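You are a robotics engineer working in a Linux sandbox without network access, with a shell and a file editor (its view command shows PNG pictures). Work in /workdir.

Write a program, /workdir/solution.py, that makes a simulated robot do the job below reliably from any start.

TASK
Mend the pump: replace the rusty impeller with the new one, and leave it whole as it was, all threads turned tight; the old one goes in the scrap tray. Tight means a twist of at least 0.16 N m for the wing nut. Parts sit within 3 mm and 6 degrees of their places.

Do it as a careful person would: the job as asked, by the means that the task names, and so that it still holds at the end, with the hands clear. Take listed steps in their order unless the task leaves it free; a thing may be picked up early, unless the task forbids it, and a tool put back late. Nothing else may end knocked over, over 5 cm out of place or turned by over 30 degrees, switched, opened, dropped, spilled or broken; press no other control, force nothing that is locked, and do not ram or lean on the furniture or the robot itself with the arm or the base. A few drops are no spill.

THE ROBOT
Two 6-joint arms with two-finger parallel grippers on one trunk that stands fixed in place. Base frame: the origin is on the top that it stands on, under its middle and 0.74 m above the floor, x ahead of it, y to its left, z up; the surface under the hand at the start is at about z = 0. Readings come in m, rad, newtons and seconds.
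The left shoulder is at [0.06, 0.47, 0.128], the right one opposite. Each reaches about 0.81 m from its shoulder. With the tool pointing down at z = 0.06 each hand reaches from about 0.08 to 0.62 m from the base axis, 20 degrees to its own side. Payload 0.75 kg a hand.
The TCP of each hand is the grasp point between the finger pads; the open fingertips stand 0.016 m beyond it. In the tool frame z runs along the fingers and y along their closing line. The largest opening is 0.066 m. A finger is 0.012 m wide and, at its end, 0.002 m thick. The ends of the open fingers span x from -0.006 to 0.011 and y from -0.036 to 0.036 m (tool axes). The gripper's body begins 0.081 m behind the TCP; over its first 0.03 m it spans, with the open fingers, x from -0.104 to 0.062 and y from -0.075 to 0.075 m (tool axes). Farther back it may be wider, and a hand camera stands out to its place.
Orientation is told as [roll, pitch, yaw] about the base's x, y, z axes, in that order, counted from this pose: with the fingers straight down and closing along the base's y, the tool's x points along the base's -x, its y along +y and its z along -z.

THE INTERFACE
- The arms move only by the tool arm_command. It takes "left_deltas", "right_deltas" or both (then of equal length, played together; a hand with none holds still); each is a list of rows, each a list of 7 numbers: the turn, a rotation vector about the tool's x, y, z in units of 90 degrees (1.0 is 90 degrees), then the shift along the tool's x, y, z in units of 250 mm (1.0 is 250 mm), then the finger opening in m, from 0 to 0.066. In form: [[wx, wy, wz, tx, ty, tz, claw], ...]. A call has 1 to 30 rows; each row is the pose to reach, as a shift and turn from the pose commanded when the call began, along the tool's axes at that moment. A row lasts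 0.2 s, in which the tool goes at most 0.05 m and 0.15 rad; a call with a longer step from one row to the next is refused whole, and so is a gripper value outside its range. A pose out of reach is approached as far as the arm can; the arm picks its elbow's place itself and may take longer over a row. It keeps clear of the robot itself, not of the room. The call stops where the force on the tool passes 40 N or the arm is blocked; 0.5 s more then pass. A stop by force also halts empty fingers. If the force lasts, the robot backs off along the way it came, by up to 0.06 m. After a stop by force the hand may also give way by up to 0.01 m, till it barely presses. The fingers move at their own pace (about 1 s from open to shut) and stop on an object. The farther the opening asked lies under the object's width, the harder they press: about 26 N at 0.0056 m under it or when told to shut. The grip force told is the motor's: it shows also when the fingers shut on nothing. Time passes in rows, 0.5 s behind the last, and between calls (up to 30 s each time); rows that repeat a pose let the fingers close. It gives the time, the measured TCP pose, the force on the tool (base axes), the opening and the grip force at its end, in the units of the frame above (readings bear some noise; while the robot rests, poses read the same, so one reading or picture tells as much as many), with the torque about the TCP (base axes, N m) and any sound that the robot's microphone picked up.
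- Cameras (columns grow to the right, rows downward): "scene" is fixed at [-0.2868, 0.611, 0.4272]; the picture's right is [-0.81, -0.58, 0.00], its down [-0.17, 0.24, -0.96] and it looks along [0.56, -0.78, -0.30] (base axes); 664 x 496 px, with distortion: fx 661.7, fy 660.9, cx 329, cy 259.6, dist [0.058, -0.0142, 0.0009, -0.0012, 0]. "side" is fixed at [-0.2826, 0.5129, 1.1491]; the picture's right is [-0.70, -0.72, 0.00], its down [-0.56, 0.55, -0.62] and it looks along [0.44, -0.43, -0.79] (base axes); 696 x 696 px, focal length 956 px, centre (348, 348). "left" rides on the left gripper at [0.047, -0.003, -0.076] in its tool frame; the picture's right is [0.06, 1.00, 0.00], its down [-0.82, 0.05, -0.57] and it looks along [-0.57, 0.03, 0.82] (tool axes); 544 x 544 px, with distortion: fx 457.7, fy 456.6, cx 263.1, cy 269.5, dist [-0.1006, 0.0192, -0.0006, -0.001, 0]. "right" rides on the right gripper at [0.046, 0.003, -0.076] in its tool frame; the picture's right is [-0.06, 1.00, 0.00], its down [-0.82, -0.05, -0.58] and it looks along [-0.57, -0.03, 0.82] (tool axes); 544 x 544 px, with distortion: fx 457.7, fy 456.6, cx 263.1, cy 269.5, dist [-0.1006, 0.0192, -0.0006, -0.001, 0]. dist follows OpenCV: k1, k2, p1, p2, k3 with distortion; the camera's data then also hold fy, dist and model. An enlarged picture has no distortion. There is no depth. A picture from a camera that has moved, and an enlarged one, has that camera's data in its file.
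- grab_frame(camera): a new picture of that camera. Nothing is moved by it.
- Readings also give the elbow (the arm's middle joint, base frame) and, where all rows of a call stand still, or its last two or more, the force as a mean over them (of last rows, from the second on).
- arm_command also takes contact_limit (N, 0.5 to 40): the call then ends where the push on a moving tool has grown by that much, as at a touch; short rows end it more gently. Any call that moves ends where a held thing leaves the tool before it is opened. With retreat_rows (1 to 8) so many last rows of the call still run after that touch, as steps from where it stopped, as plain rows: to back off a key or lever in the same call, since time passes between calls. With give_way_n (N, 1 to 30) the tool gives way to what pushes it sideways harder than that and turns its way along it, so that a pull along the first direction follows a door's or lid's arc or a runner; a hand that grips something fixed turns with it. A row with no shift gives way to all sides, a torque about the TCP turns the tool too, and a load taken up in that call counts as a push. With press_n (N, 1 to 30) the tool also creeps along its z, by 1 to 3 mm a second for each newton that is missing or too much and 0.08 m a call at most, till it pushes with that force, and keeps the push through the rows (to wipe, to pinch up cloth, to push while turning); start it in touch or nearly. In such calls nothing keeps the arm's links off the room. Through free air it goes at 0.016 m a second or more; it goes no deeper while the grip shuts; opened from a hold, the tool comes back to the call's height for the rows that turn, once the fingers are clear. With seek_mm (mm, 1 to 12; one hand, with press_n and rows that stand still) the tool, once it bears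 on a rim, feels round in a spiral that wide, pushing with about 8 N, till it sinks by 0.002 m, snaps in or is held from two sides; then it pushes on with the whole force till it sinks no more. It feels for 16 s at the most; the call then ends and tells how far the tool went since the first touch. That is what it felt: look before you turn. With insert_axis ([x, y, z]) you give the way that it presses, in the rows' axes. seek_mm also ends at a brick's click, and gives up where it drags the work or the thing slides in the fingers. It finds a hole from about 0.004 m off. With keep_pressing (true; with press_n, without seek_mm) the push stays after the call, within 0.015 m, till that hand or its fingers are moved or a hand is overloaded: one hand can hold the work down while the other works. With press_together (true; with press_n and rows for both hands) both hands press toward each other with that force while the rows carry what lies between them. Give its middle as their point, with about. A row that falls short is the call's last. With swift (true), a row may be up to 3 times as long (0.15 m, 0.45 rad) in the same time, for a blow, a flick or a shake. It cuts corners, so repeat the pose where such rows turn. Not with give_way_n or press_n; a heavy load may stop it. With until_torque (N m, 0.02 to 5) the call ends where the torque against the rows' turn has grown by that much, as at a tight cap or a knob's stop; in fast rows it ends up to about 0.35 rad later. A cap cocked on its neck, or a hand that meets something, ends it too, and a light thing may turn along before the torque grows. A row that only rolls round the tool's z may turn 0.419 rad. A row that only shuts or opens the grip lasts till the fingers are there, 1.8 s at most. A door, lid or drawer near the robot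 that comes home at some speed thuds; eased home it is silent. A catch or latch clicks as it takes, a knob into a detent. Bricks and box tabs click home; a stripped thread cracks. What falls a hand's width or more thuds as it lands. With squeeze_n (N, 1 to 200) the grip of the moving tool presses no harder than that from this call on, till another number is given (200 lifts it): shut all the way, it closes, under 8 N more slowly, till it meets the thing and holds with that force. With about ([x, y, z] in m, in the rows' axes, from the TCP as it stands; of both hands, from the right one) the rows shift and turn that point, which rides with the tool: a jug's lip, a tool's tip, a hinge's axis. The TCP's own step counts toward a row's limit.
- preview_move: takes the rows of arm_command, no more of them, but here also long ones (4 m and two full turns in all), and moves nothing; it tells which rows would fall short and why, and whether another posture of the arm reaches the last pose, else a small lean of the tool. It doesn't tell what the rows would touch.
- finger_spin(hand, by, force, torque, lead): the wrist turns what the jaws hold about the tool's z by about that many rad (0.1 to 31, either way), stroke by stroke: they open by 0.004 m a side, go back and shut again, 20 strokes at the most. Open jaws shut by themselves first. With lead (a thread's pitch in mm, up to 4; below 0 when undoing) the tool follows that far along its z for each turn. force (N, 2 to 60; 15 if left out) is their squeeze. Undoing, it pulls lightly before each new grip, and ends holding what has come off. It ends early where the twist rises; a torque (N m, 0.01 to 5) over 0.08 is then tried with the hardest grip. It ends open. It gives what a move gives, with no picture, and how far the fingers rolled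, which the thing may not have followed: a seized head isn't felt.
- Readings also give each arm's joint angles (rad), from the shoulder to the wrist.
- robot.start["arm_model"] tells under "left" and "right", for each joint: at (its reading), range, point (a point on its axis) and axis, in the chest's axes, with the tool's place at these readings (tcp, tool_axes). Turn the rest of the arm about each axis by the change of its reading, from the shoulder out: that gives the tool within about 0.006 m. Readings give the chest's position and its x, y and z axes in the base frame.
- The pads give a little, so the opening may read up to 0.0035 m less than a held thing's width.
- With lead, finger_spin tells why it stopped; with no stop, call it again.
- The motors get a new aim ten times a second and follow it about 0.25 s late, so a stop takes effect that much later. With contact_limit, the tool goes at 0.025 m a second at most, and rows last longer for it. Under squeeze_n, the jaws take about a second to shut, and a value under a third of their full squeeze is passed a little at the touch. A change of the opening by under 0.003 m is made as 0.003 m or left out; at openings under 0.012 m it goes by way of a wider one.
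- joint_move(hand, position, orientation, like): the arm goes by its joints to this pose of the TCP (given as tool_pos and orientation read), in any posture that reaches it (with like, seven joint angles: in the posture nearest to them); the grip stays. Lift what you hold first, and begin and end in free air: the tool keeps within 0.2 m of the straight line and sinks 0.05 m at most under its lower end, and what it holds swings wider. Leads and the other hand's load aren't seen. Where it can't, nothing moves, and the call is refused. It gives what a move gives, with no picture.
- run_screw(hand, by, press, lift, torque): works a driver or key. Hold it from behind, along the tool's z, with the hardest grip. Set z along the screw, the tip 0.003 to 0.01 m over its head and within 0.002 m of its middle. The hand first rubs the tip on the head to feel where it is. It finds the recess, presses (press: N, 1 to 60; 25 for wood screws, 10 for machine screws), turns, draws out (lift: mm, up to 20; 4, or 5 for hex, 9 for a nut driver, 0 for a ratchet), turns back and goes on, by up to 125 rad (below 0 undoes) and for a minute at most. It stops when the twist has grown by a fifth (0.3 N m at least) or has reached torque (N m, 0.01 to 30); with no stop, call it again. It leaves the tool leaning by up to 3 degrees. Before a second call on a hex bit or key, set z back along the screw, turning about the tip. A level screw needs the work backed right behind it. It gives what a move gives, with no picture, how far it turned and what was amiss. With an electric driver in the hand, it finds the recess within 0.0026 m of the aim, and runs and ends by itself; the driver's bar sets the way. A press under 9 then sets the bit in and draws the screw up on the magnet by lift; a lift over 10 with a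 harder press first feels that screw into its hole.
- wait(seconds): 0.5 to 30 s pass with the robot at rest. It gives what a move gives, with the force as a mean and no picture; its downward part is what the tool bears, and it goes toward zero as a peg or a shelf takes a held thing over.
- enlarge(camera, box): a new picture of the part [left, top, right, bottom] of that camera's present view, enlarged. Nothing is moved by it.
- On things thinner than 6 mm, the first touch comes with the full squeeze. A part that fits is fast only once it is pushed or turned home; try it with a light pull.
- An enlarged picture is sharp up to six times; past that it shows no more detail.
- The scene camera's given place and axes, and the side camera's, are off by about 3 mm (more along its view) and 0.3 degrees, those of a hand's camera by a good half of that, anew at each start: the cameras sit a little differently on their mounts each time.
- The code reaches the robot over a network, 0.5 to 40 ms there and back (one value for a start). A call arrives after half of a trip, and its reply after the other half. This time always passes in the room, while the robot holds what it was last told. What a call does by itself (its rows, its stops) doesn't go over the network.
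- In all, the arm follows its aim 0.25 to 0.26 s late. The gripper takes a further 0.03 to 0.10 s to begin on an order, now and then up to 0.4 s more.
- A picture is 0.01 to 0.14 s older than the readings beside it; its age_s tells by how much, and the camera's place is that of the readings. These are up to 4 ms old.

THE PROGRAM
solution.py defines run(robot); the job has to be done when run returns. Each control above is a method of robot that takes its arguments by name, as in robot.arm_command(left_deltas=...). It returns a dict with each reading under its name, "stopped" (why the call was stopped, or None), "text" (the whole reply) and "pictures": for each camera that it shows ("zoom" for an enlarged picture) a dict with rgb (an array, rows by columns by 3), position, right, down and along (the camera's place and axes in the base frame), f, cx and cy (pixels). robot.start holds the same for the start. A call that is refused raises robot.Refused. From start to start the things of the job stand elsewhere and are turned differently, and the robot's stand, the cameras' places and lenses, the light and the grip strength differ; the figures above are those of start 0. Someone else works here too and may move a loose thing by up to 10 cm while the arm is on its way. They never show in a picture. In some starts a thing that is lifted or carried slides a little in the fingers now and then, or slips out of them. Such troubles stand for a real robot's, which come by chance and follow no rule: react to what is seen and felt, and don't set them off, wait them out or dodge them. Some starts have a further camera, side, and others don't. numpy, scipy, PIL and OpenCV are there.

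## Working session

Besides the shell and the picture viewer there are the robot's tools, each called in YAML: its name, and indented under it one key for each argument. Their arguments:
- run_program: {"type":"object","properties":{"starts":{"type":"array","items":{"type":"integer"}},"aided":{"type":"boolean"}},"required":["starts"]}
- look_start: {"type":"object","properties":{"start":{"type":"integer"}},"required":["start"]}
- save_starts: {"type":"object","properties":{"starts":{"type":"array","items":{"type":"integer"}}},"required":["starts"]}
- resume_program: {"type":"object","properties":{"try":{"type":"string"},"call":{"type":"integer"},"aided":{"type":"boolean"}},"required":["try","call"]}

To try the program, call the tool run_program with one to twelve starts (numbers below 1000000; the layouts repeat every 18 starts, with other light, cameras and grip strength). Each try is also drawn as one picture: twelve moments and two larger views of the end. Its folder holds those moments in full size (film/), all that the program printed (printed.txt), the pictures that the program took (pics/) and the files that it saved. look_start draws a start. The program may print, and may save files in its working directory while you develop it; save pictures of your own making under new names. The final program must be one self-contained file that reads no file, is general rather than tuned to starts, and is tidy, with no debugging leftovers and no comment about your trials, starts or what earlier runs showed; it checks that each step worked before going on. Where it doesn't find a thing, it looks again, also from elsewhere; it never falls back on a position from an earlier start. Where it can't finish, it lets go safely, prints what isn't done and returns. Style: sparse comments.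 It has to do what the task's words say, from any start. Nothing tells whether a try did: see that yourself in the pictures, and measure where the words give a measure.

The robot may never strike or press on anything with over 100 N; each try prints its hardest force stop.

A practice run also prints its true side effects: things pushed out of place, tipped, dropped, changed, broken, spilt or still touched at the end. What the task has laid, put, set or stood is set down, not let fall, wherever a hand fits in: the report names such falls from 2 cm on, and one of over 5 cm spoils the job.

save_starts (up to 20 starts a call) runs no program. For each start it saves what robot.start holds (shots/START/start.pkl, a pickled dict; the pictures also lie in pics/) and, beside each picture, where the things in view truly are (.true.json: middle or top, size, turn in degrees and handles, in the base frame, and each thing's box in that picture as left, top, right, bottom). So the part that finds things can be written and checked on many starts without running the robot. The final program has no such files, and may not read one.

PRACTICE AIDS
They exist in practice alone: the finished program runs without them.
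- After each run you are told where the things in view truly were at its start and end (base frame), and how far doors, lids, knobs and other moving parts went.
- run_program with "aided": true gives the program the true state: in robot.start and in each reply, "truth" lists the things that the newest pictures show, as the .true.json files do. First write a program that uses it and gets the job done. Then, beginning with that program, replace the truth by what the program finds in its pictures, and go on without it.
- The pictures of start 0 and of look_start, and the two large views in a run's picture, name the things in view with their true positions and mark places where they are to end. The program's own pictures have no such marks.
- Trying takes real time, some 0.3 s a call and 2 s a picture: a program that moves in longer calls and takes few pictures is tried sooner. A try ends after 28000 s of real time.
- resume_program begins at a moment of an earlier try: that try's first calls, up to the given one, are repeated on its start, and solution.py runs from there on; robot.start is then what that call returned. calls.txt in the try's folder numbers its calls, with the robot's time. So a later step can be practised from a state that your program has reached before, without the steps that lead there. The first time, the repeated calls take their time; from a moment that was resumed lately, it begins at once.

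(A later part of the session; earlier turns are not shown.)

View /workdir/v/a.png

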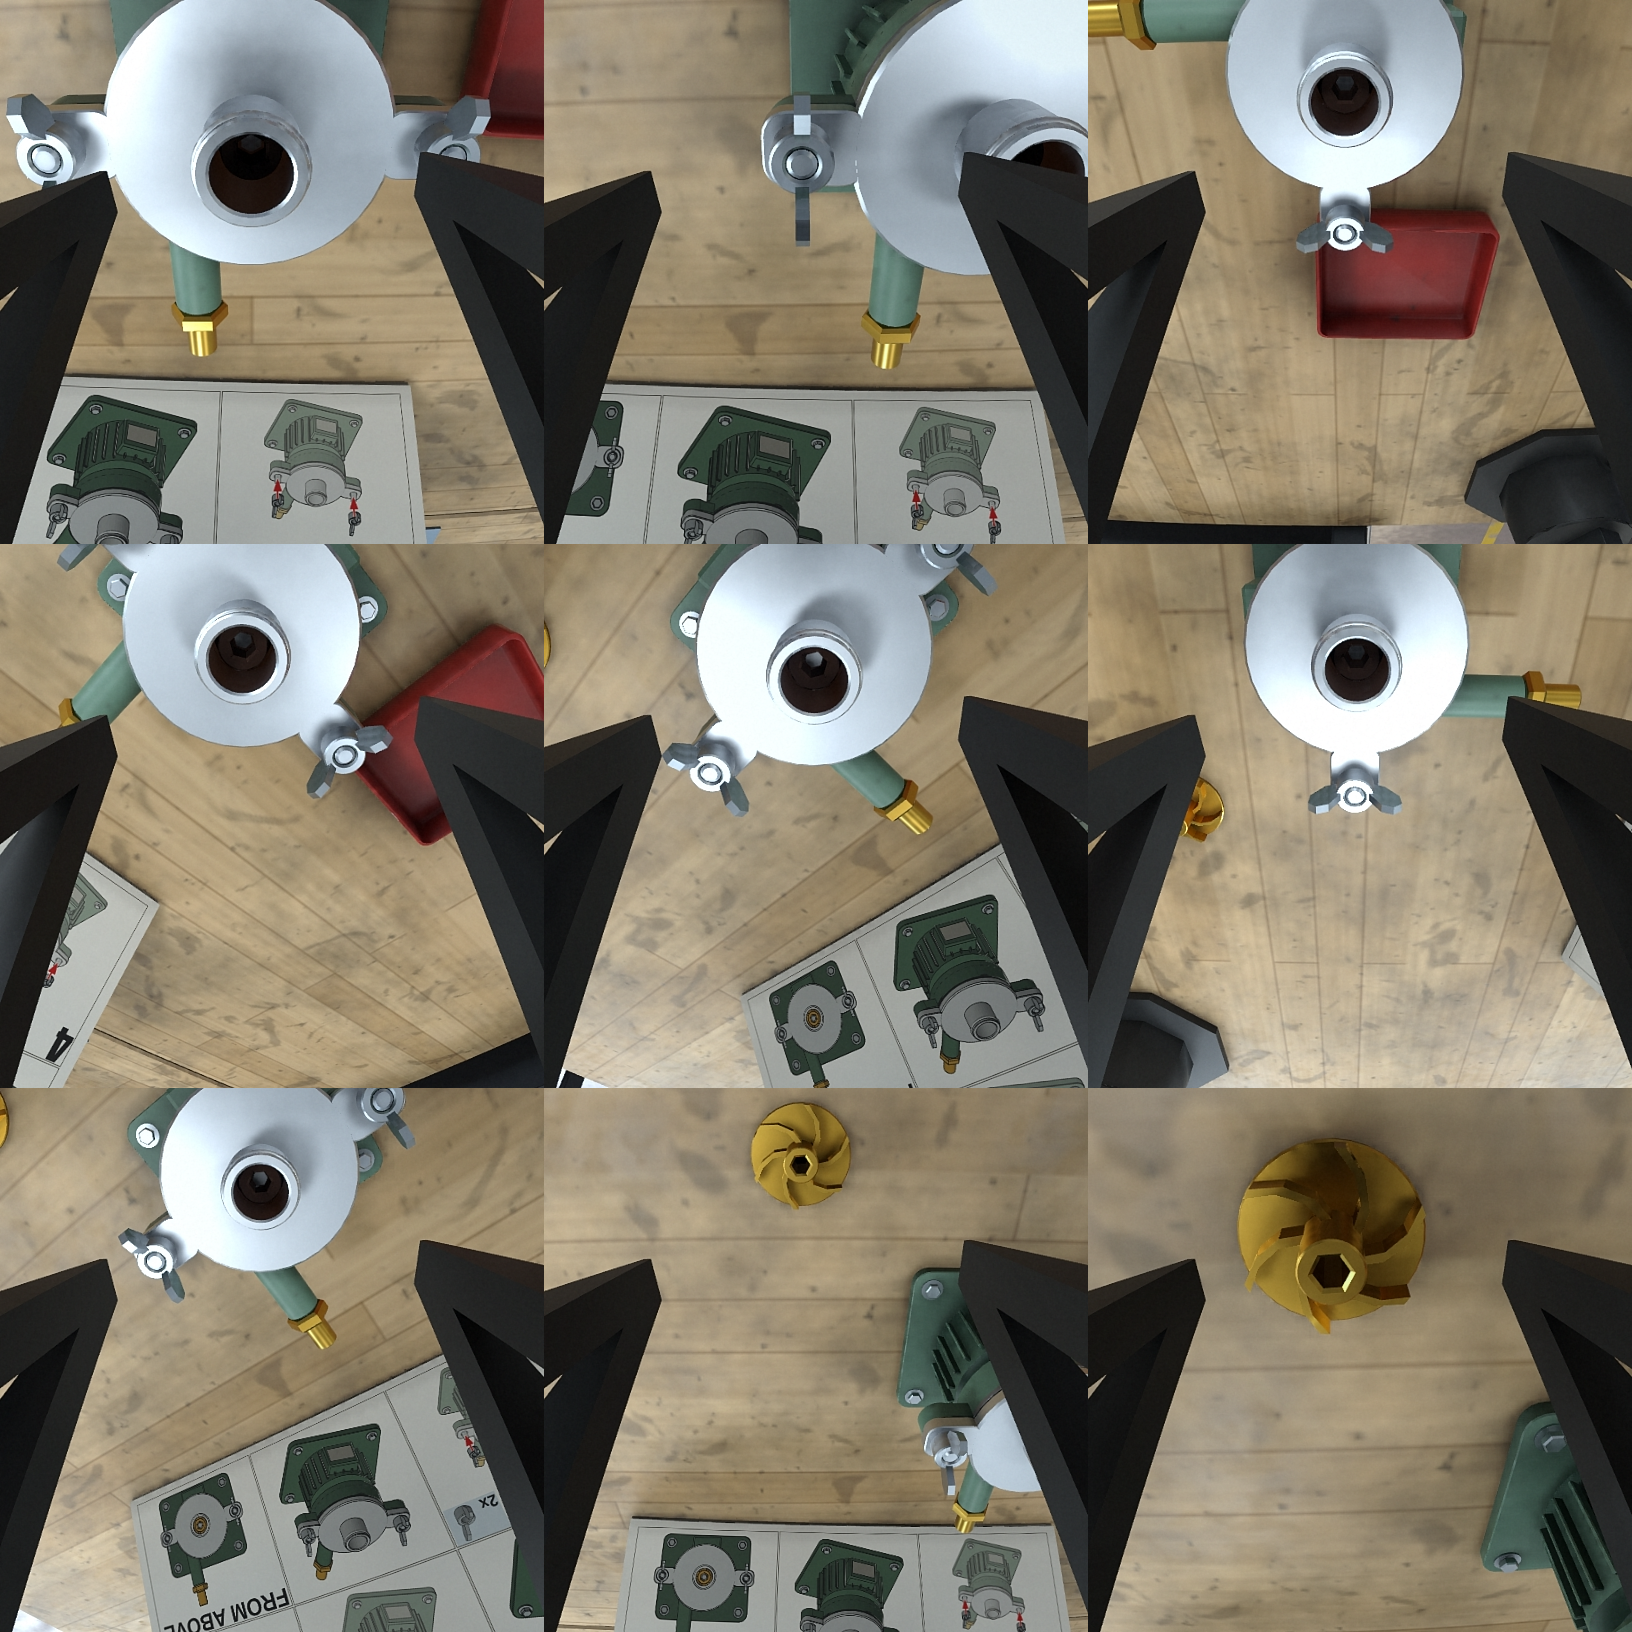

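```bash
cd /workdir; cat > dev/kin0.py <<'E'
import numpy as np, pickle, time
from scipy.spatial.transform import Rotation as Rot
R0=np.diag([-1.,1,-1])
J6=[0,1,3,4,5,6]
def T(R,p):
    M=np.eye(4); M[:3,:3]=R; M[:3,3]=p; return M
def rv(w): return Rot.from_rotvec(w).as_matrix()
def pose(r,h): return T(Rot.from_euler('xyz',r[h+'_orientation']).as_matrix()@R0,r[h+'_tool_pos'])
def down(p,yaw=0): return T(rv([0,0,yaw])@R0,p)
class Kin:
    def __init__(s,start,h):
        m=start['arm_model'][h]; c=np.array(start['chest position'])
        s.at=np.array(m['at'])[J6]; s.pt=np.array(m['point'])[J6]+[0,0,c[2]]; ax=np.array(m['axis'])[J6]; s.ax=ax/np.linalg.norm(ax,axis=1)[:,None]
        s.M=T(Rot.from_matrix(np.array(m['tool_axes']).T).as_matrix(),np.array(m['tcp'])+[0,0,c[2]])
    def fk(s,q,jac=False):
        A=np.eye(4); ax=[];pt=[]
        for i in range(6):
            ax.append(A[:3,:3]@s.ax[i]); pt.append(A[:3,:3]@s.pt[i]+A[:3,3])
            R=rv(s.ax[i]*(q[i]-s.at[i])); A=A@T(R,s.pt[i]-R@s.pt[i])
        M=A@s.M
        if not jac: return M
        ax=np.array(ax); return M,np.vstack([np.cross(ax,M[:3,3]-np.array(pt)).T,ax.T])
    def ik(s,M,q):
        q=np.array(q,float)
        for i in range(100):
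            C,J=s.fk(q,True); e=np.r_[M[:3,3]-C[:3,3],Rot.from_matrix(M[:3,:3]@C[:3,:3].T).as_rotvec()]
            if np.linalg.norm(e)<1e-7: break
            d=np.linalg.solve(J.T@J+1e-7*np.eye(6),J.T@e); q+=d*min(1,0.3/np.abs(d).max())
        return q
class Arm:
    def __init__(s,robot,h):
        s.robot=robot; s.h=h; s.r=robot.start; s.k=Kin(robot.start,h); s.g=0.066; s.cmd=pose(s.r,h); s.log=[]
    def q(s): return np.array(s.r[s.h+'_joint angles'])[J6]
    def rec(s,tag=''):
        s.log.append(dict(tag=tag,cmd=s.cmd.copy(),r={k:v for k,v in s.r.items() if k not in('pictures','truth')}))
    def show(s,tag=''):
        r=s.r;h=s.h
        print(tag,'t=%.1f'%r['time_s'],r[h+'_tool_pos'],r[h+'_orientation'],'F',r[h+'_contact_force'],'T',r[h+'_torque'],'w',r[h+'_width'],r[h+'_grip_force'],r['stopped'] or '')
    def jm(s,M):
        s.r=s.robot.joint_move(hand=s.h,position=M[:3,3].tolist(),orientation=Rot.from_matrix(M[:3,:3]@R0).as_euler('xyz').tolist()); s.cmd=M.copy(); s.rec('jm')
    def rows(s,Ms,tag='',**kw):
        rows=[]
        for M in Ms:
            D=np.linalg.inv(s.cmd)@M
            rows.append([*(Rot.from_matrix(D[:3,:3]).as_rotvec()/(np.pi/2)).tolist(),*(D[:3,3]/0.25).tolist(),s.g])
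        s.r=s.robot.arm_command(**{s.h+'_deltas':rows},**kw); s.cmd=Ms[-1].copy(); s.rec(tag)
    def line(s,M,tag='',v=0.03,w=0.12,hold=0,**kw):
        D=np.linalg.inv(s.cmd)@M; r=Rot.from_matrix(D[:3,:3]).as_rotvec()
        n=int(max(1,np.ceil(np.linalg.norm(D[:3,3])/v),np.ceil(np.linalg.norm(r)/w)))
        s.rows([s.cmd@T(rv(r*k/n),D[:3,3]*k/n) for k in range(1,n+1)]+[M]*hold,tag,**kw)
E
cat dev/kin0.py - > solution.py <<'E'
def run(robot):
    L=Arm(robot,'left'); L.jm(down([0.3,0.35,0.25]))
    a=Arm(robot,'right')
    for P in ([0.30,-0.02,0.17],[0.25,-0.2,0.1]):
        a.jm(down(P)); a.show('jm'); print(a.r['text'][:100])
        q0=a.k.ik(a.cmd,a.q())
        print(np.round(a.k.fk(a.q())-pose(a.r,'right'),4)[:3,3])
        for s in list(range(0,9))+list(range(8,-9,-1))+list(range(-8,9))+[8,8,8]:
            a.rows([a.k.fk(q0+s*np.array([0.002,0.002,0.003,0.005,0.005,0.005]))],'tri')
        for i in range(12):
            a.line(down(np.array(P)+np.random.uniform(-0.015,0.015,3),np.random.uniform(-1,1)),'rnd')
        a.r=robot.wait(seconds=5); a.rec('wait')
        a.line(down(P),'back')
    pickle.dump((a.log,{k:v for k,v in robot.start.items() if k!='pictures'}),open('log.pkl','wb'))
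E
```

```text
(no output)
```

run_program:
  starts: [0]
  aided: true

```text
start 0: the program ran to its end; ended at 121 s after 123 calls; force stops 0; side effects: none; picture: runs/004_start0/film.png
truly, at the start (base frame, m): new impeller middle [0.186, -0.137, 0.014], turned 3.0 degrees; pump cover middle [0.31, -0.003, 0.109], turned -90.0 degrees; wing nut middle [0.31, 0.055, 0.113], turned -90.0 degrees; wing nut middle [0.31, -0.061, 0.113], turned -90.0 degrees; rusty impeller middle [0.31, -0.003, 0.094], turned -90.0 degrees; scrap top [0.271, 0.153, 0.004], turned 179.0 degrees; scrap tray middle [0.271, 0.153, 0.014], turned 179.0 degrees; pump leaflet middle [0.614, -0.097, 0.133], turned -93.0 degrees
truly, at the end (base frame, m): new impeller middle [0.186, -0.137, 0.014], turned 3.0 degrees; pump cover middle [0.31, -0.003, 0.109], turned -90.0 degrees; wing nut middle [0.31, 0.055, 0.113], turned -90.0 degrees; wing nut middle [0.31, -0.061, 0.113], turned -90.0 degrees; scrap top [0.271, 0.153, 0.004], turned 179.0 degrees; scrap tray middle [0.271, 0.153, 0.014], turned 179.0 degrees; pump leaflet middle [0.614, -0.097, 0.133], turned -93.0 degrees
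jm t=2.5 [0.2978, -0.0232, 0.1606] [-0.022, 0.016, 0.005] F [-4.0, -6.9, -2.9] T [-0.02, 0.03, 0.05] w 0.066 0.0 
time_s: 2.5
left_tool_pos: [0.3006, 0.348, 0.2448]
left_orientation: [0.009, 0.018, -0.002]
left_con
[ 0.0004  0.0001 -0.0001]
jm t=61.5 [0.2481, -0.2003, 0.0928] [-0.019, 0.012, 0.002] F [2.7, 4.2, -0.5] T [-0.07, 0.05, -0.1] w 0.066 0.1 
time_s: 61.5
left_tool_pos: [0.2995, 0.3501, 0.2447]
left_orientation: [0.008, 0.016, 0.0]
left_cont
[-0.0001 -0.0001  0.0001]
```

```bash
cd /workdir; python3 -c "import matplotlib; print(matplotlib.__version__)"; cat > dev/an1.py <<'E'
import sys; sys.path.insert(0,'dev')
from kin0 import *
log,st=pickle.load(open('runs/004_start0/log.pkl','rb'))
k=Kin(st,'right')
np.set_printoptions(linewidth=200,suppress=True,precision=1)
for l in log:
    q=np.array(l['r']['right_joint angles'])[J6]
    qc=k.ik(l['cmd'],q)
    if l['tag']=='jm': q0=qc
    M,J=k.fk(q,True)
    tau=J.T@np.r_[l['r']['right_contact_force'],l['r']['right_torque']]
    print('%4s'%l['tag'],' '.join('%6.1f'%x for x in (qc-q0)*1000),'|',' '.join('%5.1f'%x for x in (q-qc)*1000),'|',' '.join('%5.2f'%x for x in tau))
E
python3 dev/an1.py | head -62
```

```text
  jm    0.0    0.0    0.0    0.0    0.0    0.0 |  -0.6   7.0  19.9   2.3   1.2  -4.9 |  0.19  1.24  2.38  0.07  1.61 -0.05
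 tri    0.0   -0.0    0.0    0.0   -0.0    0.0 |  -0.6   8.0  15.9   2.3   1.2  -4.9 | -0.07  0.79  1.98 -0.01  1.50 -0.05
 tri    2.0    2.0    3.0    5.0    5.0    5.0 |  -2.6   8.0  12.9  -2.7  -1.8  -4.9 | -0.19  0.23  0.85 -0.10  0.71 -0.04
 tri    4.0    4.0    6.0   10.0   10.0   10.0 |  -4.6   8.0   8.9  -5.7  -1.8  -7.9 |  0.19  0.12  0.76  0.01  0.68 -0.05
 tri    6.0    6.0    9.0   15.0   15.0   15.0 |  -6.6  11.0   5.9  -5.7   5.2  -3.9 | -0.26  0.70  2.02 -0.19  1.50 -0.06
 tri    8.0    8.0   12.0   20.0   20.0   20.0 |  -6.6  11.0   3.9   0.3  -1.8  -5.9 | -0.26 -0.89 -0.90 -0.14 -0.41 -0.02
 tri   10.0   10.0   15.0   25.0   25.0   25.0 |  -6.6   9.0   9.9   2.3  -2.8  -8.9 |  0.13 -0.27 -0.00 -0.03  0.13 -0.07
 tri   12.0   12.0   18.0   30.0   30.0   30.0 |  -5.6   7.0  13.9  -0.7  -4.8  -1.9 | -0.46 -0.14  1.00 -0.22  1.03 -0.10
 tri   14.0   14.0   21.0   35.0   35.0   35.0 |  -5.6   7.0  15.9  -5.7  -7.8  -4.9 |  0.00 -0.69 -0.75 -0.07 -0.27 -0.03
 tri   16.0   16.0   24.0   40.0   40.0   40.0 |  -7.6   5.0  12.9  -3.7  -0.8  -7.9 |  0.14  0.22  1.02 -0.02  0.80 -0.10
 tri   16.0   16.0   24.0   40.0   40.0   40.0 |  -7.6   6.0  12.9  -3.7  -0.8  -7.9 |  0.20  0.02  1.03  0.00  0.93 -0.08
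 tri   14.0   14.0   21.0   35.0   35.0   35.0 |  -3.6   8.0  15.9  -2.7  -0.8  -2.9 | -0.30 -0.32  0.02 -0.11  0.24 -0.03
 tri   12.0   12.0   18.0   30.0   30.0   30.0 |  -1.6  10.0  17.9  -0.7   4.2   2.1 |  0.06  0.57  1.76  0.06  1.35  0.06
 tri   10.0   10.0   15.0   25.0   25.0   25.0 |   0.4  12.0  18.9   4.3   2.2   3.1 |  0.37  0.62  1.85  0.19  1.42  0.06
 tri    8.0    8.0   12.0   20.0   20.0   20.0 |   2.4  14.0  19.9  -1.7  -1.8   3.1 | -0.10  0.59  0.88 -0.01  0.55  0.04
 tri    6.0    6.0    9.0   15.0   15.0   15.0 |   2.4  16.0  17.9   3.3   2.2   6.1 |  0.26  0.80  1.42  0.10  0.90  0.07
 tri    4.0    4.0    6.0   10.0   10.0   10.0 |   4.4  18.0  11.9   5.3   1.2   3.1 |  0.27  1.05  1.63  0.18  0.95  0.06
 tri    2.0    2.0    3.0    5.0    5.0    5.0 |   6.4  20.0  14.9  -0.7   1.2   6.1 |  0.27  0.64  0.65  0.17  0.27  0.06
 tri   -0.0   -0.0    0.0    0.0   -0.0   -0.0 |   5.4  22.0  17.9   1.3  -0.8   7.1 | -0.07  0.92  0.82  0.03  0.29  0.06
 tri   -2.0   -2.0   -3.0   -5.0   -5.0   -5.0 |   5.4  24.0  17.9   2.3   2.2   2.1 | -0.00  1.41  1.22  0.10  0.37  0.09
 tri   -4.0   -4.0   -6.0  -10.0  -10.0  -10.0 |   5.4  26.0  20.9   2.3  -2.8   5.1 | -0.03  0.49 -0.53  0.05 -0.78  0.09
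 tri   -6.0   -6.0   -9.0  -15.0  -15.0  -15.0 |   5.4  28.0  17.9   2.3   0.2   8.1 |  0.11  0.70  0.31  0.07 -0.05  0.06
 tri   -8.0   -8.0  -12.0  -20.0  -20.0  -20.0 |   6.4  30.0  17.9   0.3   3.2   3.1 |  0.03  1.52  1.09  0.09  0.23  0.07
 tri  -10.0  -10.0  -15.0  -25.0  -25.0  -25.0 |   6.4  32.0  15.9   0.3   1.2   4.1 |  0.36 -0.00 -0.99  0.18 -0.93  0.04
 tri  -12.0  -12.0  -18.0  -30.0  -30.0  -30.0 |   4.4  29.0  18.9   3.3  -5.8   4.1 |  0.44  0.03 -1.64  0.22 -1.58  0.03
 tri  -14.0  -14.0  -21.0  -35.0  -35.0  -35.0 |   6.4  26.0  22.9   3.3 -10.8   7.1 |  0.38 -0.69 -2.23  0.14 -1.74  0.05
 tri  -16.0  -16.0  -24.0  -40.0  -40.0  -40.0 |   7.4  28.0  18.9  -0.7   1.2  12.1 |  0.24  1.25  0.99  0.18  0.24  0.07
 tri  -16.0  -16.0  -24.0  -40.0  -40.0  -40.0 |   7.4  28.0  17.9  -0.7   1.2  12.1 | -0.07  1.46  1.13  0.05  0.26  0.08
 tri  -14.0  -14.0  -21.0  -35.0  -35.0  -35.0 |   5.4  26.0  14.9  -5.7  -5.8   7.1 | -0.07  0.04 -1.24 -0.06 -1.24  0.05
 tri  -12.0  -12.0  -18.0  -30.0  -30.0  -30.0 |   3.4  24.0  12.9  -3.7  -0.8   2.1 |  0.05 -0.03  0.11 -0.00  0.09 -0.02
 tri  -10.0  -10.0  -15.0  -25.0  -25.0  -25.0 |   1.4  22.0  13.9  -6.7  -6.8  -2.9 | -0.36 -0.11 -1.62 -0.19 -1.49 -0.05
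 tri   -8.0   -8.0  -12.0  -20.0  -20.0  -20.0 |  -0.6  20.0  12.9  -3.7  -6.8  -0.9 | -0.03 -0.08 -1.05 -0.09 -1.01 -0.07
 tri   -6.0   -6.0   -9.0  -15.0  -15.0  -15.0 |  -2.6  18.0  12.9  -2.7  -1.8  -5.9 | -0.65 -0.67 -0.99 -0.33 -0.55 -0.02
 tri   -4.0   -4.0   -6.0  -10.0  -10.0  -10.0 |  -4.6  16.0  13.9   2.3  -4.8  -3.9 | -0.23 -0.64 -1.04 -0.07 -0.60 -0.05
 tri   -2.0   -2.0   -3.0   -5.0   -5.0   -5.0 |  -5.6  14.0  10.9  -2.7   2.2  -6.9 | -0.08  0.84  1.50 -0.08  0.95 -0.06
 tri    0.0   -0.0    0.0    0.0   -0.0    0.0 |  -5.6  12.0   7.9   1.3   1.2  -2.9 |  0.01 -0.39  0.15 -0.03  0.36 -0.06
 tri    2.0    2.0    3.0    5.0    5.0    5.0 |  -3.6  10.0   5.9  -2.7  -3.8  -5.9 | -0.20 -0.69 -0.62 -0.15 -0.24 -0.06
 tri    4.0    4.0    6.0   10.0   10.0   10.0 |  -5.6   8.0   8.9  -1.7  -5.8  -9.9 | -0.19 -1.34 -0.76 -0.15 -0.01 -0.04
 tri    6.0    6.0    9.0   15.0   15.0   15.0 |  -6.6   6.0   6.9  -1.7  -6.8  -5.9 |  0.26 -0.91 -0.58  0.06 -0.05 -0.08
 tri    8.0    8.0   12.0   20.0   20.0   20.0 |  -2.6   6.0   9.9  -3.7  -4.8  -5.9 | -0.16 -0.28 -0.23 -0.12 -0.11 -0.02
 tri   10.0   10.0   15.0   25.0   25.0   25.0 |  -4.6   7.0  11.9   0.3  -4.8  -4.9 | -0.01 -0.07  0.75 -0.08  0.72 -0.06
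 tri   12.0   12.0   18.0   30.0   30.0   30.0 |  -6.6   5.0  10.9  -0.7  -7.8  -6.9 | -0.52 -0.91 -0.61 -0.25 -0.07 -0.06
 tri   14.0   14.0   21.0   35.0   35.0   35.0 |  -3.6   5.0   8.9  -5.7  -3.8  -6.9 |  0.02 -0.87 -0.51 -0.03 -0.00 -0.06
 tri   16.0   16.0   24.0   40.0   40.0   40.0 |  -5.6   6.0   7.9  -3.7  -5.8  -9.9 | -0.18 -0.85 -0.70 -0.13 -0.16 -0.11
 tri   16.0   16.0   24.0   40.0   40.0   40.0 |  -5.6   6.0   9.9  -3.7  -5.8  -9.9 |  0.07 -0.83 -0.54 -0.00  0.00 -0.07
 tri   16.0   16.0   24.0   40.0   40.0   40.0 |  -5.6   6.0   9.9  -3.7  -5.8  -9.9 | -0.29 -0.62 -0.34 -0.15  0.05 -0.04
 tri   16.0   16.0   24.0   40.0   40.0   40.0 |  -5.6   6.0   9.9  -3.7  -5.8  -9.9 | -0.23 -0.48 -0.25 -0.13  0.05 -0.06
 rnd    7.4   46.8 -118.9   -0.0   72.2  -81.0 |   5.0   5.2  21.9  -0.7  -3.0   8.1 |  0.13  0.87  2.06  0.10  1.60  0.09
 rnd   -3.2   73.7 -155.9    0.1   82.0  280.9 |   8.6   4.3  23.8  -3.8  -7.8  -6.8 |  0.45  0.96  2.09  0.20  1.59 -0.08
 rnd    9.2  -59.3   92.5    0.1  -33.5  334.3 |  -3.8  33.3   7.4  -3.8  -2.3  -9.2 |  0.09 -0.35 -2.18  0.04 -1.80 -0.06
 rnd   11.1  -13.3   25.8    0.1  -12.8  376.0 |  -5.7   4.3  27.2  -0.8  -5.1  -5.9 |  0.05  0.84  2.20  0.05  1.59 -0.05
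 rnd  -20.8  -40.9  103.4    0.0  -63.2  934.0 |   6.2  29.9   5.6  -0.7  -0.6  -6.9 |  0.03 -0.80 -2.23 -0.02 -1.58 -0.06
 rnd   10.2   42.4 -108.7    0.1   66.0  429.7 |  -6.8   9.6  18.7   2.2  -1.8  10.3 |  0.07  1.62  2.59  0.07  1.70  0.06
 rnd   -2.8  -66.9  154.3   -0.5  -87.0 -862.4 |   4.2  33.9   6.7  -0.2  -2.8   5.5 |  0.00 -0.16 -2.08  0.04 -1.74  0.11
 rnd  -21.1  -48.2  111.9   -0.4  -63.4 -690.2 |   3.5  13.2  23.0  -0.3  -5.4  -7.7 | -0.73  0.33  0.98 -0.35  0.74 -0.06
 rnd   -6.2  -40.9   27.1   -0.1   13.9 -222.1 |  -6.4   7.9  16.9  -0.6  -0.8 -11.8 | -0.19  0.93  2.12 -0.05  1.44 -0.07
 rnd  -14.6   -2.0   31.9   -0.1  -29.8 -146.1 |   4.0   4.9  12.1  -0.6  -1.0  -8.8 |  0.20 -0.39  0.27  0.12  0.50 -0.04
 rnd   -5.2    1.0  -37.1    0.1   35.5  833.3 |  -5.4   7.0  22.0  -0.8  -3.3 -11.2 | -0.37  0.66  1.71 -0.15  1.32 -0.05
 rnd  -14.8  -25.5   15.7    0.0    9.7  101.0 |   6.2  32.5   9.2  -0.7  -1.6   8.1 |  0.21 -0.48 -1.93  0.11 -1.54  0.07
wait  -14.8  -25.5   15.7    0.0    9.7  101.0 |   4.2  30.5   9.2  -0.7  -1.6   2.1 | -0.30 -0.38 -1.80 -0.11 -1.49  0.06
back   -0.0   -0.0    0.0   -0.0   -0.0   -0.0 |  -1.6   3.0  26.9  -0.7  -5.8  13.1 |  0.18  0.52  1.25  0.14  0.94  0.05
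  jm    0.0    0.0    0.0    0.0    0.0    0.0 |   4.8  20.7   1.3  -0.7   2.1   3.8 | -0.04  0.07 -1.45  0.08 -0.91  0.10Traceback (most recent call last):
  File "<string>", line 1, in <module>
    import matplotlib; print(matplotlib.__version__)
    ^^^^^^^^^^^^^^^^^
ModuleNotFoundError: No module named 'matplotlib'
```

```bash
cd /workdir; cat > dev/cam0.py <<'E'
import numpy as np, cv2, json
def load(f):
    d=json.load(open(f[:-4]+'.json')); d={k:(np.array(v) if isinstance(v,list) else v) for k,v in d.items()}
    d['rgb']=cv2.imread(f)[:,:,::-1].copy(); return d
def proj(d,P,R=None,p=None):
    R=np.array([d['right'],d['down'],d['along']]) if R is None else R
    X=(np.array(P,float).reshape(-1,3)-(d['position'] if p is None else p))@R.T
    K=np.array([[d['f'],0,d['cx']],[0,d.get('fy',d['f']),d['cy']],[0,0,1]])
    return cv2.projectPoints(X,np.zeros(3),np.zeros(3),K,np.array(d.get('dist',np.zeros(5)),float))[0][:,0]
def circ(c,r,n=72):
    a=np.linspace(0,2*np.pi,n+1); return np.array(c)+r*np.c_[np.cos(a),np.sin(a),0*a]
def draw(im,uv,col=(0,0,255),s=1):
    cv2.polylines(im,[np.round(((uv+0.5)*s-0.5)*16).astype(np.int32)],False,col,1,cv2.LINE_AA,4)
E
python3 -c "
import sys; sys.path.insert(0,'dev')
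from cam0 import *
import glob
f=sorted(glob.glob('runs/003_start0/pics/0[5-9]*_right.png'))
ims=[]
for x in [f[i] for i in (0,1,2,5,7,8)]:
    d=load(x); im=cv2.imread(x)
    for c,r in (([.31,-.003,.102],.044),([.31,-.003,.126],.014),([.31,-.061,.113],.0085),([.31,.055,.113],.0085),([.186,-.137,0.002],.028),([.186,-.137,0.028],.008)):
        draw(im,proj(d,circ(c,r)))
    ims.append(im)
cv2.imwrite('v/a.png',cv2.resize(np.vstack([np.hstack(ims[i:i+3]) for i in (0,3)]),None,fx=.7,fy=.7,interpolation=cv2.INTER_AREA))"
```

```text
(no output)
```

View /workdir/v/a.png

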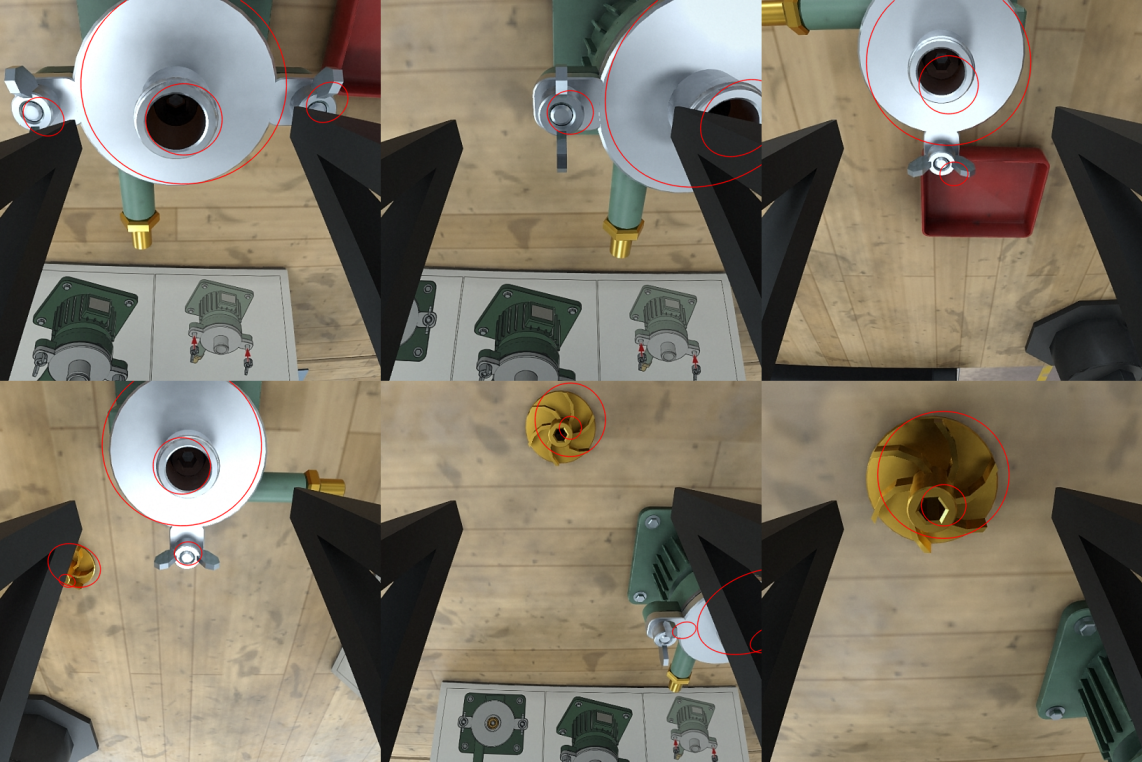

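```bash
cd /workdir; cat > dev/kin1.py <<'E'
DB=np.array([5.3,12,6.5,2.5,3.5,6.5])*1e-3
TOL=np.array([1.0,1.5,2.5,2.5,2.5,6])*1e-3
def sag(q): return np.array([0,0.0185,0.015,0,-0.001,0])
def settle(a,M,n=6,v=0.03,**kw):
    qs=a.k.ik(M,a.q()); extra=np.zeros(6)
    for i in range(n):
        q=a.q(); e=qs-q
        C=pose(a.r,a.h)
        if i and np.linalg.norm(C[:3,3]-M[:3,3])<0.001 and np.abs(e).max()<0.012: break
        s=np.sign(e)*(np.abs(e)>TOL)
        if i: extra=np.where(s==sp,extra+0.7*e,0)*np.abs(s)
        sp=s
        qc=np.where(s!=0,qs+s*DB+extra,q)-sag(q)
        a.line(a.k.fk(qc),'settle',v=v,**kw)
    return i
def zoom(robot,cam,P,half):
    d=robot.start['pictures'][cam]; X=np.array([d['right'],d['down'],d['along']])@(np.array(P)-d['position'])
    u=d['f']*X[0]/X[2]+d['cx']; v=d['f']*X[1]/X[2]+d['cy']; w=d['f']*half/X[2]
    return robot.enlarge(camera=cam,box=[int(u-w),int(v-w),int(u+w),int(v+w)])
def extra(r):
    return [l for l in r['text'].split('\n') if not l.startswith(('left_','right_','chest','time_s'))]
E
cat dev/kin0.py dev/kin1.py - > solution.py <<'E'
def run(robot):
    L=Arm(robot,'left'); L.jm(down([0.3,0.35,0.25]))
    a=Arm(robot,'right'); a.jm(down([0.311,-0.064,0.18]))
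    a.g=0.035
    print(settle(a,down([0.311,-0.064,0.15]))); a.show()
    print(settle(a,down([0.311,-0.064,0.119]))); a.show()
    robot.grab_frame(camera='right'); zoom(robot,'side',[.31,-.061,.115],0.05)
    a.g=0; a.rows([a.cmd]*3); a.show('shut')
    robot.grab_frame(camera='right'); zoom(robot,'side',[.31,-.061,.115],0.05)
    a.r=robot.finger_spin(hand='right',by=-6.3,lead=-1.25); a.show('spin'); print(extra(a.r))
    robot.grab_frame(camera='right'); zoom(robot,'side',[.31,-.061,.115],0.05)
    a.r=robot.finger_spin(hand='right',by=-31,lead=-1.25); a.show('spin'); print(extra(a.r))
    r=robot.grab_frame(camera='right'); zoom(robot,'side',[.31,-.061,.115],0.05)
E
```

```text
(no output)
```

run_program:
  starts: [0]
  aided: true

```text
start 0: the program ran to its end; ended at 154 s after 18 calls; force stops 0; side effects: none; picture: runs/005_start0/film.png
truly, at the start (base frame, m): new impeller middle [0.186, -0.137, 0.014], turned 3.0 degrees; pump cover middle [0.31, -0.003, 0.109], turned -90.0 degrees; wing nut middle [0.31, 0.055, 0.113], turned -90.0 degrees; wing nut middle [0.31, -0.061, 0.113], turned -90.0 degrees; rusty impeller middle [0.31, -0.003, 0.094], turned -90.0 degrees; scrap top [0.271, 0.153, 0.004], turned 179.0 degrees; scrap tray middle [0.271, 0.153, 0.014], turned 179.0 degrees; pump leaflet middle [0.614, -0.097, 0.133], turned -93.0 degrees
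truly, at the end (base frame, m): new impeller middle [0.186, -0.137, 0.014], turned 3.0 degrees; pump cover middle [0.31, -0.003, 0.109], turned -90.0 degrees; wing nut middle [0.31, 0.055, 0.113], turned -90.0 degrees; wing nut middle [0.31, -0.061, 0.114], turned -150.0 degrees; rusty impeller middle [0.31, -0.003, 0.094], turned -90.0 degrees; scrap top [0.271, 0.153, 0.004], turned 179.0 degrees; scrap tray middle [0.271, 0.153, 0.014], turned 179.0 degrees; pump leaflet middle [0.614, -0.097, 0.133], turned -93.0 degrees
2
 t=4.5 [0.3114, -0.0643, 0.1498] [0.0, 0.001, -0.005] F [4.4, 6.8, 0.3] T [-0.08, -0.01, -0.02] w 0.035 0.0 
3
 t=6.8 [0.3118, -0.0637, 0.119] [0.0, 0.0, -0.005] F [4.4, 6.7, 0.4] T [-0.02, 0.04, -0.02] w 0.035 0.1 
shut t=8.4 [0.3117, -0.0639, 0.1201] [0.003, -0.002, -0.005] F [3.7, 6.2, 0.2] T [-0.14, -0.01, -0.02] w 0.0158 26.7 
spin t=73.6 [0.31, -0.0669, 0.1196] [0.023, 0.012, -2.218] F [-0.7, -2.2, -1.0] T [0.04, -0.04, -0.01] w 0.0462 0.1 
['fingers rolled: -3.264', 'strokes: 6']
spin t=153.8 [0.3124, -0.0638, 0.1233] [0.019, 0.021, -2.636] F [-1.5, -1.8, 0.1] T [0.05, -0.08, -0.02] w 0.066 0.0 
['fingers rolled: -2.74', 'strokes: 4']
```

```bash
cd /workdir; cat > dev/mont.py <<'E'
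import sys,cv2,numpy as np,glob,os
# usage: mont.py out cols size files...
out,cols,size=sys.argv[1],int(sys.argv[2]),int(sys.argv[3]); ims=[]
for f in sys.argv[4:]:
    im=cv2.imread(f); s=size/max(im.shape[:2]); im=cv2.resize(im,None,fx=s,fy=s,interpolation=cv2.INTER_AREA if s<1 else cv2.INTER_CUBIC)
    c=np.zeros((size,size,3),np.uint8); c[:im.shape[0],:im.shape[1]]=im[:size,:size]; cv2.putText(c,os.path.basename(f)[:-4],(3,size-6),0,0.45,(0,255,255),1); ims.append(c)
while len(ims)%cols: ims.append(np.zeros_like(ims[0]))
cv2.imwrite(out,np.vstack([np.hstack(ims[i:i+cols]) for i in range(0,len(ims),cols)]))
E
python3 dev/mont.py v/a.png 4 380 $(ls runs/005_start0/pics/*.png | grep -v 000_)
```

```text
(no output)
```

View /workdir/v/a.png

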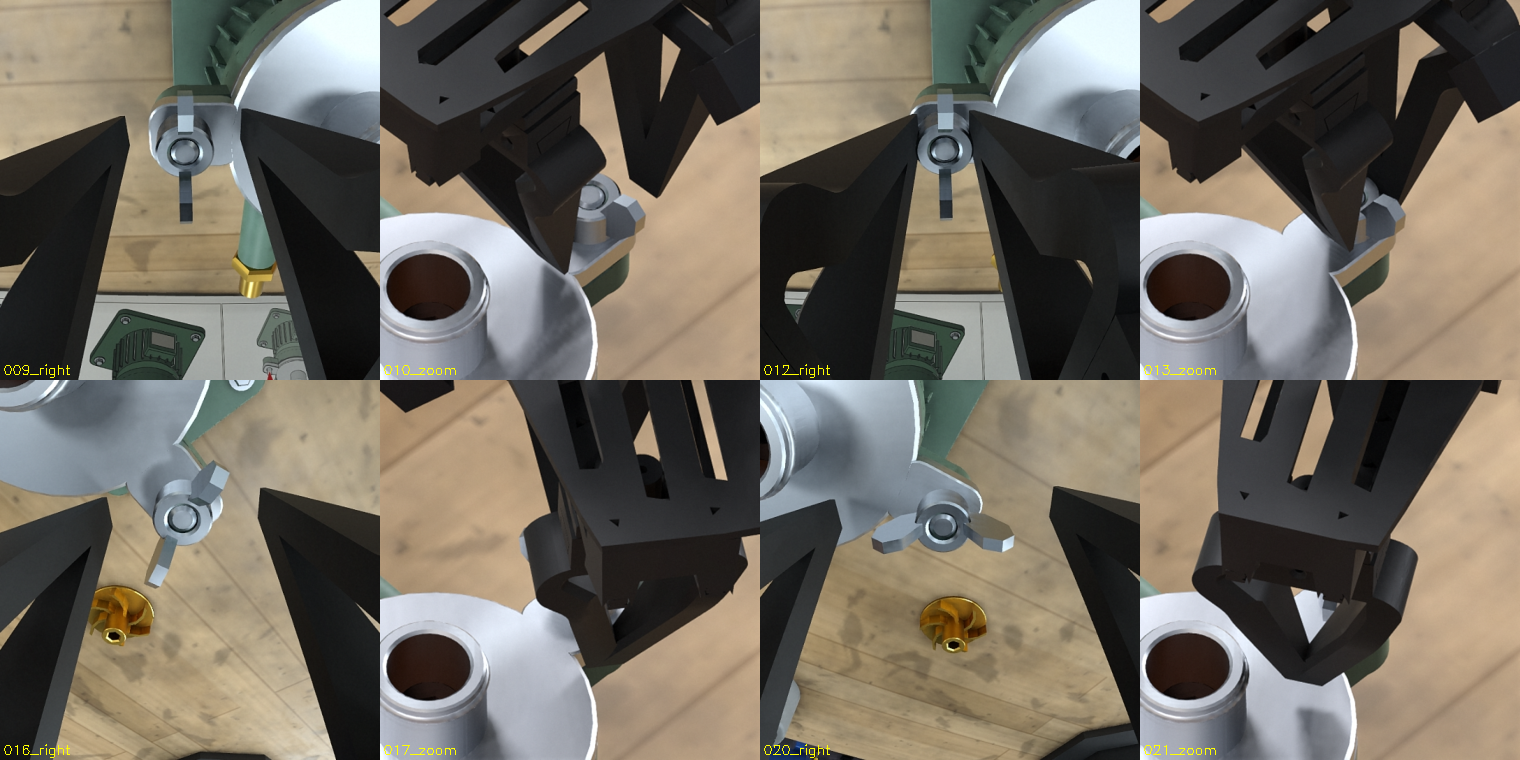

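```bash
cd /workdir; cat dev/kin0.py dev/kin1.py - > solution.py <<'E'
def tr(r,name):
    t=r.get('truth'); t=t['things'] if isinstance(t,dict) else t
    return [(x['centre'],x['yaw'],x['tilt']) for x in t if x['name']==name]
def roll(a,ang,dz=0,**kw):
    n=int(np.ceil(abs(ang)/0.4))
    rows=[[0,0,ang*k/n/(np.pi/2),0,0,0,a.g] for k in range(1,n+1)]
    a.r=a.robot.arm_command(**{a.h+'_deltas':rows},**kw); a.cmd=a.cmd@T(rv([0,0,ang]),[0,0,0])
def grip(a,g,**kw):
    a.g=g; a.rows([a.cmd],**kw)
def run(robot):
    L=Arm(robot,'left'); L.jm(down([0.3,0.35,0.25]))
    a=Arm(robot,'right'); a.jm(down([0.311,-0.064,0.18]))
    a.g=0.05
    settle(a,down([0.311,-0.064,0.15]))
    settle(a,down([0.311,-0.064,0.119]))
    for i in range(24):
        grip(a,0); a.show('shut'); z=a.r['right_tool_pos'][2]
        roll(a,-np.pi); a.show('roll')
        c=a.cmd.copy(); u=c.copy(); u[2,3]+=0.014; a.line(u); a.show('pull'); dz=a.r['right_tool_pos'][2]-z
        print(i,dz,tr(robot.grab_frame(camera='right'),'wing nut'),extra(a.r))
        if dz>0.005: break
        c[2,3]+=0.0006; a.line(c)
        grip(a,0.05); roll(a,np.pi)
        settle(a,down([0.311,-0.064,0.119+0.0006*(i+1)]))
    settle(a,down([0.311,-0.064,0.16],np.pi/2)); robot.grab_frame(camera='right'); zoom(robot,'side',[.31,-.061,.125],0.05)
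E
```

```text
(no output)
```

run_program:
  starts: [0]
  aided: true

```text
start 0: the program ran to its end; ended at 47 s after 45 calls; force stops 0; side effects: none; picture: runs/006_start0/film.png
truly, at the start (base frame, m): new impeller middle [0.186, -0.137, 0.014], turned 3.0 degrees; pump cover middle [0.31, -0.003, 0.109], turned -90.0 degrees; wing nut middle [0.31, 0.055, 0.113], turned -90.0 degrees; wing nut middle [0.31, -0.061, 0.113], turned -90.0 degrees; rusty impeller middle [0.31, -0.003, 0.094], turned -90.0 degrees; scrap top [0.271, 0.153, 0.004], turned 179.0 degrees; scrap tray middle [0.271, 0.153, 0.014], turned 179.0 degrees; pump leaflet middle [0.614, -0.097, 0.133], turned -93.0 degrees
truly, at the end (base frame, m): new impeller middle [0.186, -0.137, 0.014], turned 3.0 degrees; pump cover middle [0.31, -0.003, 0.109], turned -90.0 degrees; wing nut middle [0.31, 0.055, 0.113], turned -90.0 degrees; wing nut middle [0.31, -0.061, 0.115], turned -126.0 degrees; rusty impeller middle [0.31, -0.003, 0.094], turned -90.0 degrees; scrap top [0.271, 0.153, 0.004], turned 179.0 degrees; scrap tray middle [0.271, 0.153, 0.014], turned 179.0 degrees; pump leaflet middle [0.614, -0.097, 0.133], turned -93.0 degrees
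shut t=8.3 [0.3116, -0.0635, 0.1199] [0.003, 0.0, -0.005] F [3.0, 5.9, -0.1] T [-0.15, 0.01, -0.02] w 0.0158 25.9 
roll t=10.4 [0.3126, -0.0639, 0.1205] [-0.007, 0.005, 3.119] F [4.4, 5.6, -0.3] T [-0.25, 0.03, -0.1] w 0.0158 25.8 
pull t=11.1 [0.312, -0.0638, 0.1232] [-0.005, 0.002, 3.126] F [0.8, 2.7, -19.4] T [0.13, -0.23, -0.07] w 0.0158 25.7 
0 0.0032999999999999974 [([0.31, 0.055, 0.113], -90.0, 0), ([0.31, -0.061, 0.114], 89.0, 0)] ["right joints allow a turn about the tool's z of: [5.061, -0.873]"]
shut t=18.7 [0.3109, -0.0639, 0.1202] [0.003, 0.003, -0.003] F [1.4, 3.6, 0.4] T [-0.12, 0.0, 0.02] w 0.0158 25.8 
roll t=20.9 [0.3131, -0.0638, 0.1206] [-0.007, 0.004, 3.119] F [3.0, 5.8, 1.1] T [-0.23, 0.07, -0.08] w 0.0158 25.7 
pull t=21.6 [0.3121, -0.0636, 0.1249] [0.0, 0.0, 3.13] F [1.8, 1.9, -19.5] T [0.21, -0.15, -0.08] w 0.0158 25.4 
1 0.004699999999999996 [([0.31, 0.055, 0.113], -90.0, 0), ([0.31, -0.061, 0.114], -91.0, 0)] ["right joints allow a turn about the tool's z of: [5.061, -0.873]"]
shut t=27.6 [0.3112, -0.0636, 0.12] [0.0, 0.004, 0.0] F [1.3, 0.6, 5.3] T [-0.21, 0.05, -0.01] w 0.0158 26.2 
roll t=29.8 [0.3132, -0.0636, 0.1203] [-0.004, 0.002, 3.128] F [1.1, 2.5, 3.3] T [-0.21, 0.11, -0.08] w 0.0158 26.2 
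pull t=30.6 [0.3133, -0.0635, 0.1204] [0.007, -0.003, 3.134] F [1.3, 2.4, -13.6] T [0.15, -0.16, -0.07] w 0.0155 26.1 
2 0.0003999999999999976 [([0.31, 0.055, 0.113], -90.0, 0), ([0.31, -0.061, 0.115], 89.0, 0)] ["right joints allow a turn about the tool's z of: [5.061, -0.873]"]
shut t=36.7 [0.3104, -0.0636, 0.1212] [0.0, 0.004, -0.002] F [-0.7, -0.7, -2.0] T [-0.04, -0.04, 0.08] w 0.0155 26.5 
roll t=38.8 [0.3139, -0.0639, 0.1219] [-0.007, 0.004, 3.114] F [1.4, 2.7, -0.6] T [-0.15, 0.11, -0.09] w 0.0158 26.0 
pull t=39.5 [0.3128, -0.0637, 0.1276] [0.0, 0.0, 3.122] F [0.4, 1.3, -17.2] T [0.13, -0.11, -0.08] w 0.0158 26.0 
3 0.006399999999999989 [([0.31, 0.055, 0.113], -90.0, 0), ([0.31, -0.061, 0.115], -94.0, 0)] ["right joints allow a turn about the tool's z of: [5.061, -0.873]"]
```

```bash
cd /workdir; cat >> dev/kin1.py <<'E'
def tr(r,name):
    t=r.get('truth'); t=t['things'] if isinstance(t,dict) else t
    return [(x['centre'],x['yaw'],x['tilt']) for x in t if x['name']==name]
def roll(a,ang,dz=0,**kw):
    n=int(np.ceil(abs(ang)/0.4))
    rows=[[0,0,ang*k/n/(np.pi/2),0,0,0,a.g] for k in range(1,n+1)]
    a.r=a.robot.arm_command(**{a.h+'_deltas':rows},**kw); a.cmd=a.cmd@T(rv([0,0,ang]),[0,0,0])
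def grip(a,g,**kw):
    a.g=g; a.rows([a.cmd],**kw)
E
cat dev/kin0.py dev/kin1.py - > solution.py <<'E'
def run(robot):
    L=Arm(robot,'left'); L.jm(down([0.3,0.35,0.25]))
    a=Arm(robot,'right'); a.jm(down([0.311,-0.064,0.18]))
    a.g=0.05
    settle(a,down([0.312,-0.064,0.15]))
    settle(a,down([0.312,-0.064,0.119]))
    for i in range(24):
        grip(a,0); z=a.r['right_tool_pos'][2]
        roll(a,-np.pi); f0=a.r['right_contact_force'][2]
        c=a.cmd.copy(); u=c.copy(); u[2,3]+=0.010; a.line(u,hold=2); dz=a.r['right_tool_pos'][2]-z
        print(i,round(dz,4),f0,a.r['right_contact_force'],a.r['right_width'],tr(robot.grab_frame(camera='right'),'wing nut')[1:])
        if dz>0.005 and a.r['right_contact_force'][2]>-7: break
        c[2,3]+=0.0006; a.line(c)
        grip(a,0.05); roll(a,np.pi)
        settle(a,down([0.312,-0.064,0.119+0.0006*(i+1)]))
    settle(a,down([0.311,-0.064,0.16],np.pi)); roll(a,np.pi); robot.grab_frame(camera='right'); zoom(robot,'side',[.31,-.061,.125],0.05)
E
```

```text
(no output)
```

run_program:
  starts: [0]
  aided: true

```text
start 0: the program ran to its end; ended at 148 s after 141 calls; force stops 0; side effects: cp nut is still touched; picture: runs/007_start0/film.png
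truly, at the start (base frame, m): new impeller middle [0.186, -0.137, 0.014], turned 3.0 degrees; pump cover middle [0.31, -0.003, 0.109], turned -90.0 degrees; wing nut middle [0.31, 0.055, 0.113], turned -90.0 degrees; wing nut middle [0.31, -0.061, 0.113], turned -90.0 degrees; rusty impeller middle [0.31, -0.003, 0.094], turned -90.0 degrees; scrap top [0.271, 0.153, 0.004], turned 179.0 degrees; scrap tray middle [0.271, 0.153, 0.014], turned 179.0 degrees; pump leaflet middle [0.614, -0.097, 0.133], turned -93.0 degrees
truly, at the end (base frame, m): new impeller middle [0.186, -0.137, 0.014], turned 3.0 degrees; pump cover middle [0.31, -0.003, 0.109], turned -90.0 degrees; wing nut middle [0.31, 0.055, 0.113], turned -90.0 degrees; wing nut middle [0.311, -0.064, 0.153], turned -94.0 degrees; rusty impeller middle [0.31, -0.003, 0.094], turned -90.0 degrees; scrap top [0.271, 0.153, 0.004], turned 179.0 degrees; scrap tray middle [0.271, 0.153, 0.014], turned 179.0 degrees; pump leaflet middle [0.614, -0.097, 0.133], turned -93.0 degrees
0 0.0004 2.6 [-2.6, -2.9, -10.2] 0.0155 [([0.31, -0.061, 0.114], 89.0, 0)]
1 0.0004 4.6 [-1.7, -2.1, -10.6] 0.0158 [([0.31, -0.061, 0.114], -91.0, 0)]
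2 0.0017 -2.2 [0.8, 2.2, -12.1] 0.0155 [([0.31, -0.061, 0.115], 88.0, 0)]
3 0.0006 0.6 [1.2, 1.0, -9.0] 0.0155 [([0.31, -0.061, 0.115], -93.0, 0)]
4 0.0018 -0.4 [1.2, 1.2, -16.3] 0.0158 [([0.31, -0.061, 0.116], 87.0, 0)]
5 0.0004 3.7 [-3.0, -1.6, -10.8] 0.0158 [([0.31, -0.061, 0.117], -94.0, 0)]
6 0.0004 4.0 [-1.6, -2.5, -13.0] 0.0158 [([0.31, -0.061, 0.117], 87.0, 0)]
7 0.0005 2.1 [-1.6, -1.9, -13.3] 0.0155 [([0.31, -0.061, 0.118], -94.0, 0)]
8 0.0005 0.5 [2.4, 3.1, -11.4] 0.0158 [([0.31, -0.061, 0.119], 85.0, 0)]
9 0.0007 1.5 [1.2, 2.9, -5.0] 0.0158 [([0.31, -0.061, 0.119], -96.0, 0)]
10 0.0021 0.0 [-0.6, -1.2, -19.3] 0.0158 [([0.31, -0.061, 0.12], 85.0, 0)]
11 0.0007 0.0 [1.5, -0.2, -14.6] 0.0158 [([0.31, -0.061, 0.12], -95.0, 0)]
12 0.0093 1.0 [0.1, 0.5, -3.1] 0.0158 [([0.31, -0.061, 0.13], 85.0, 3)]
```

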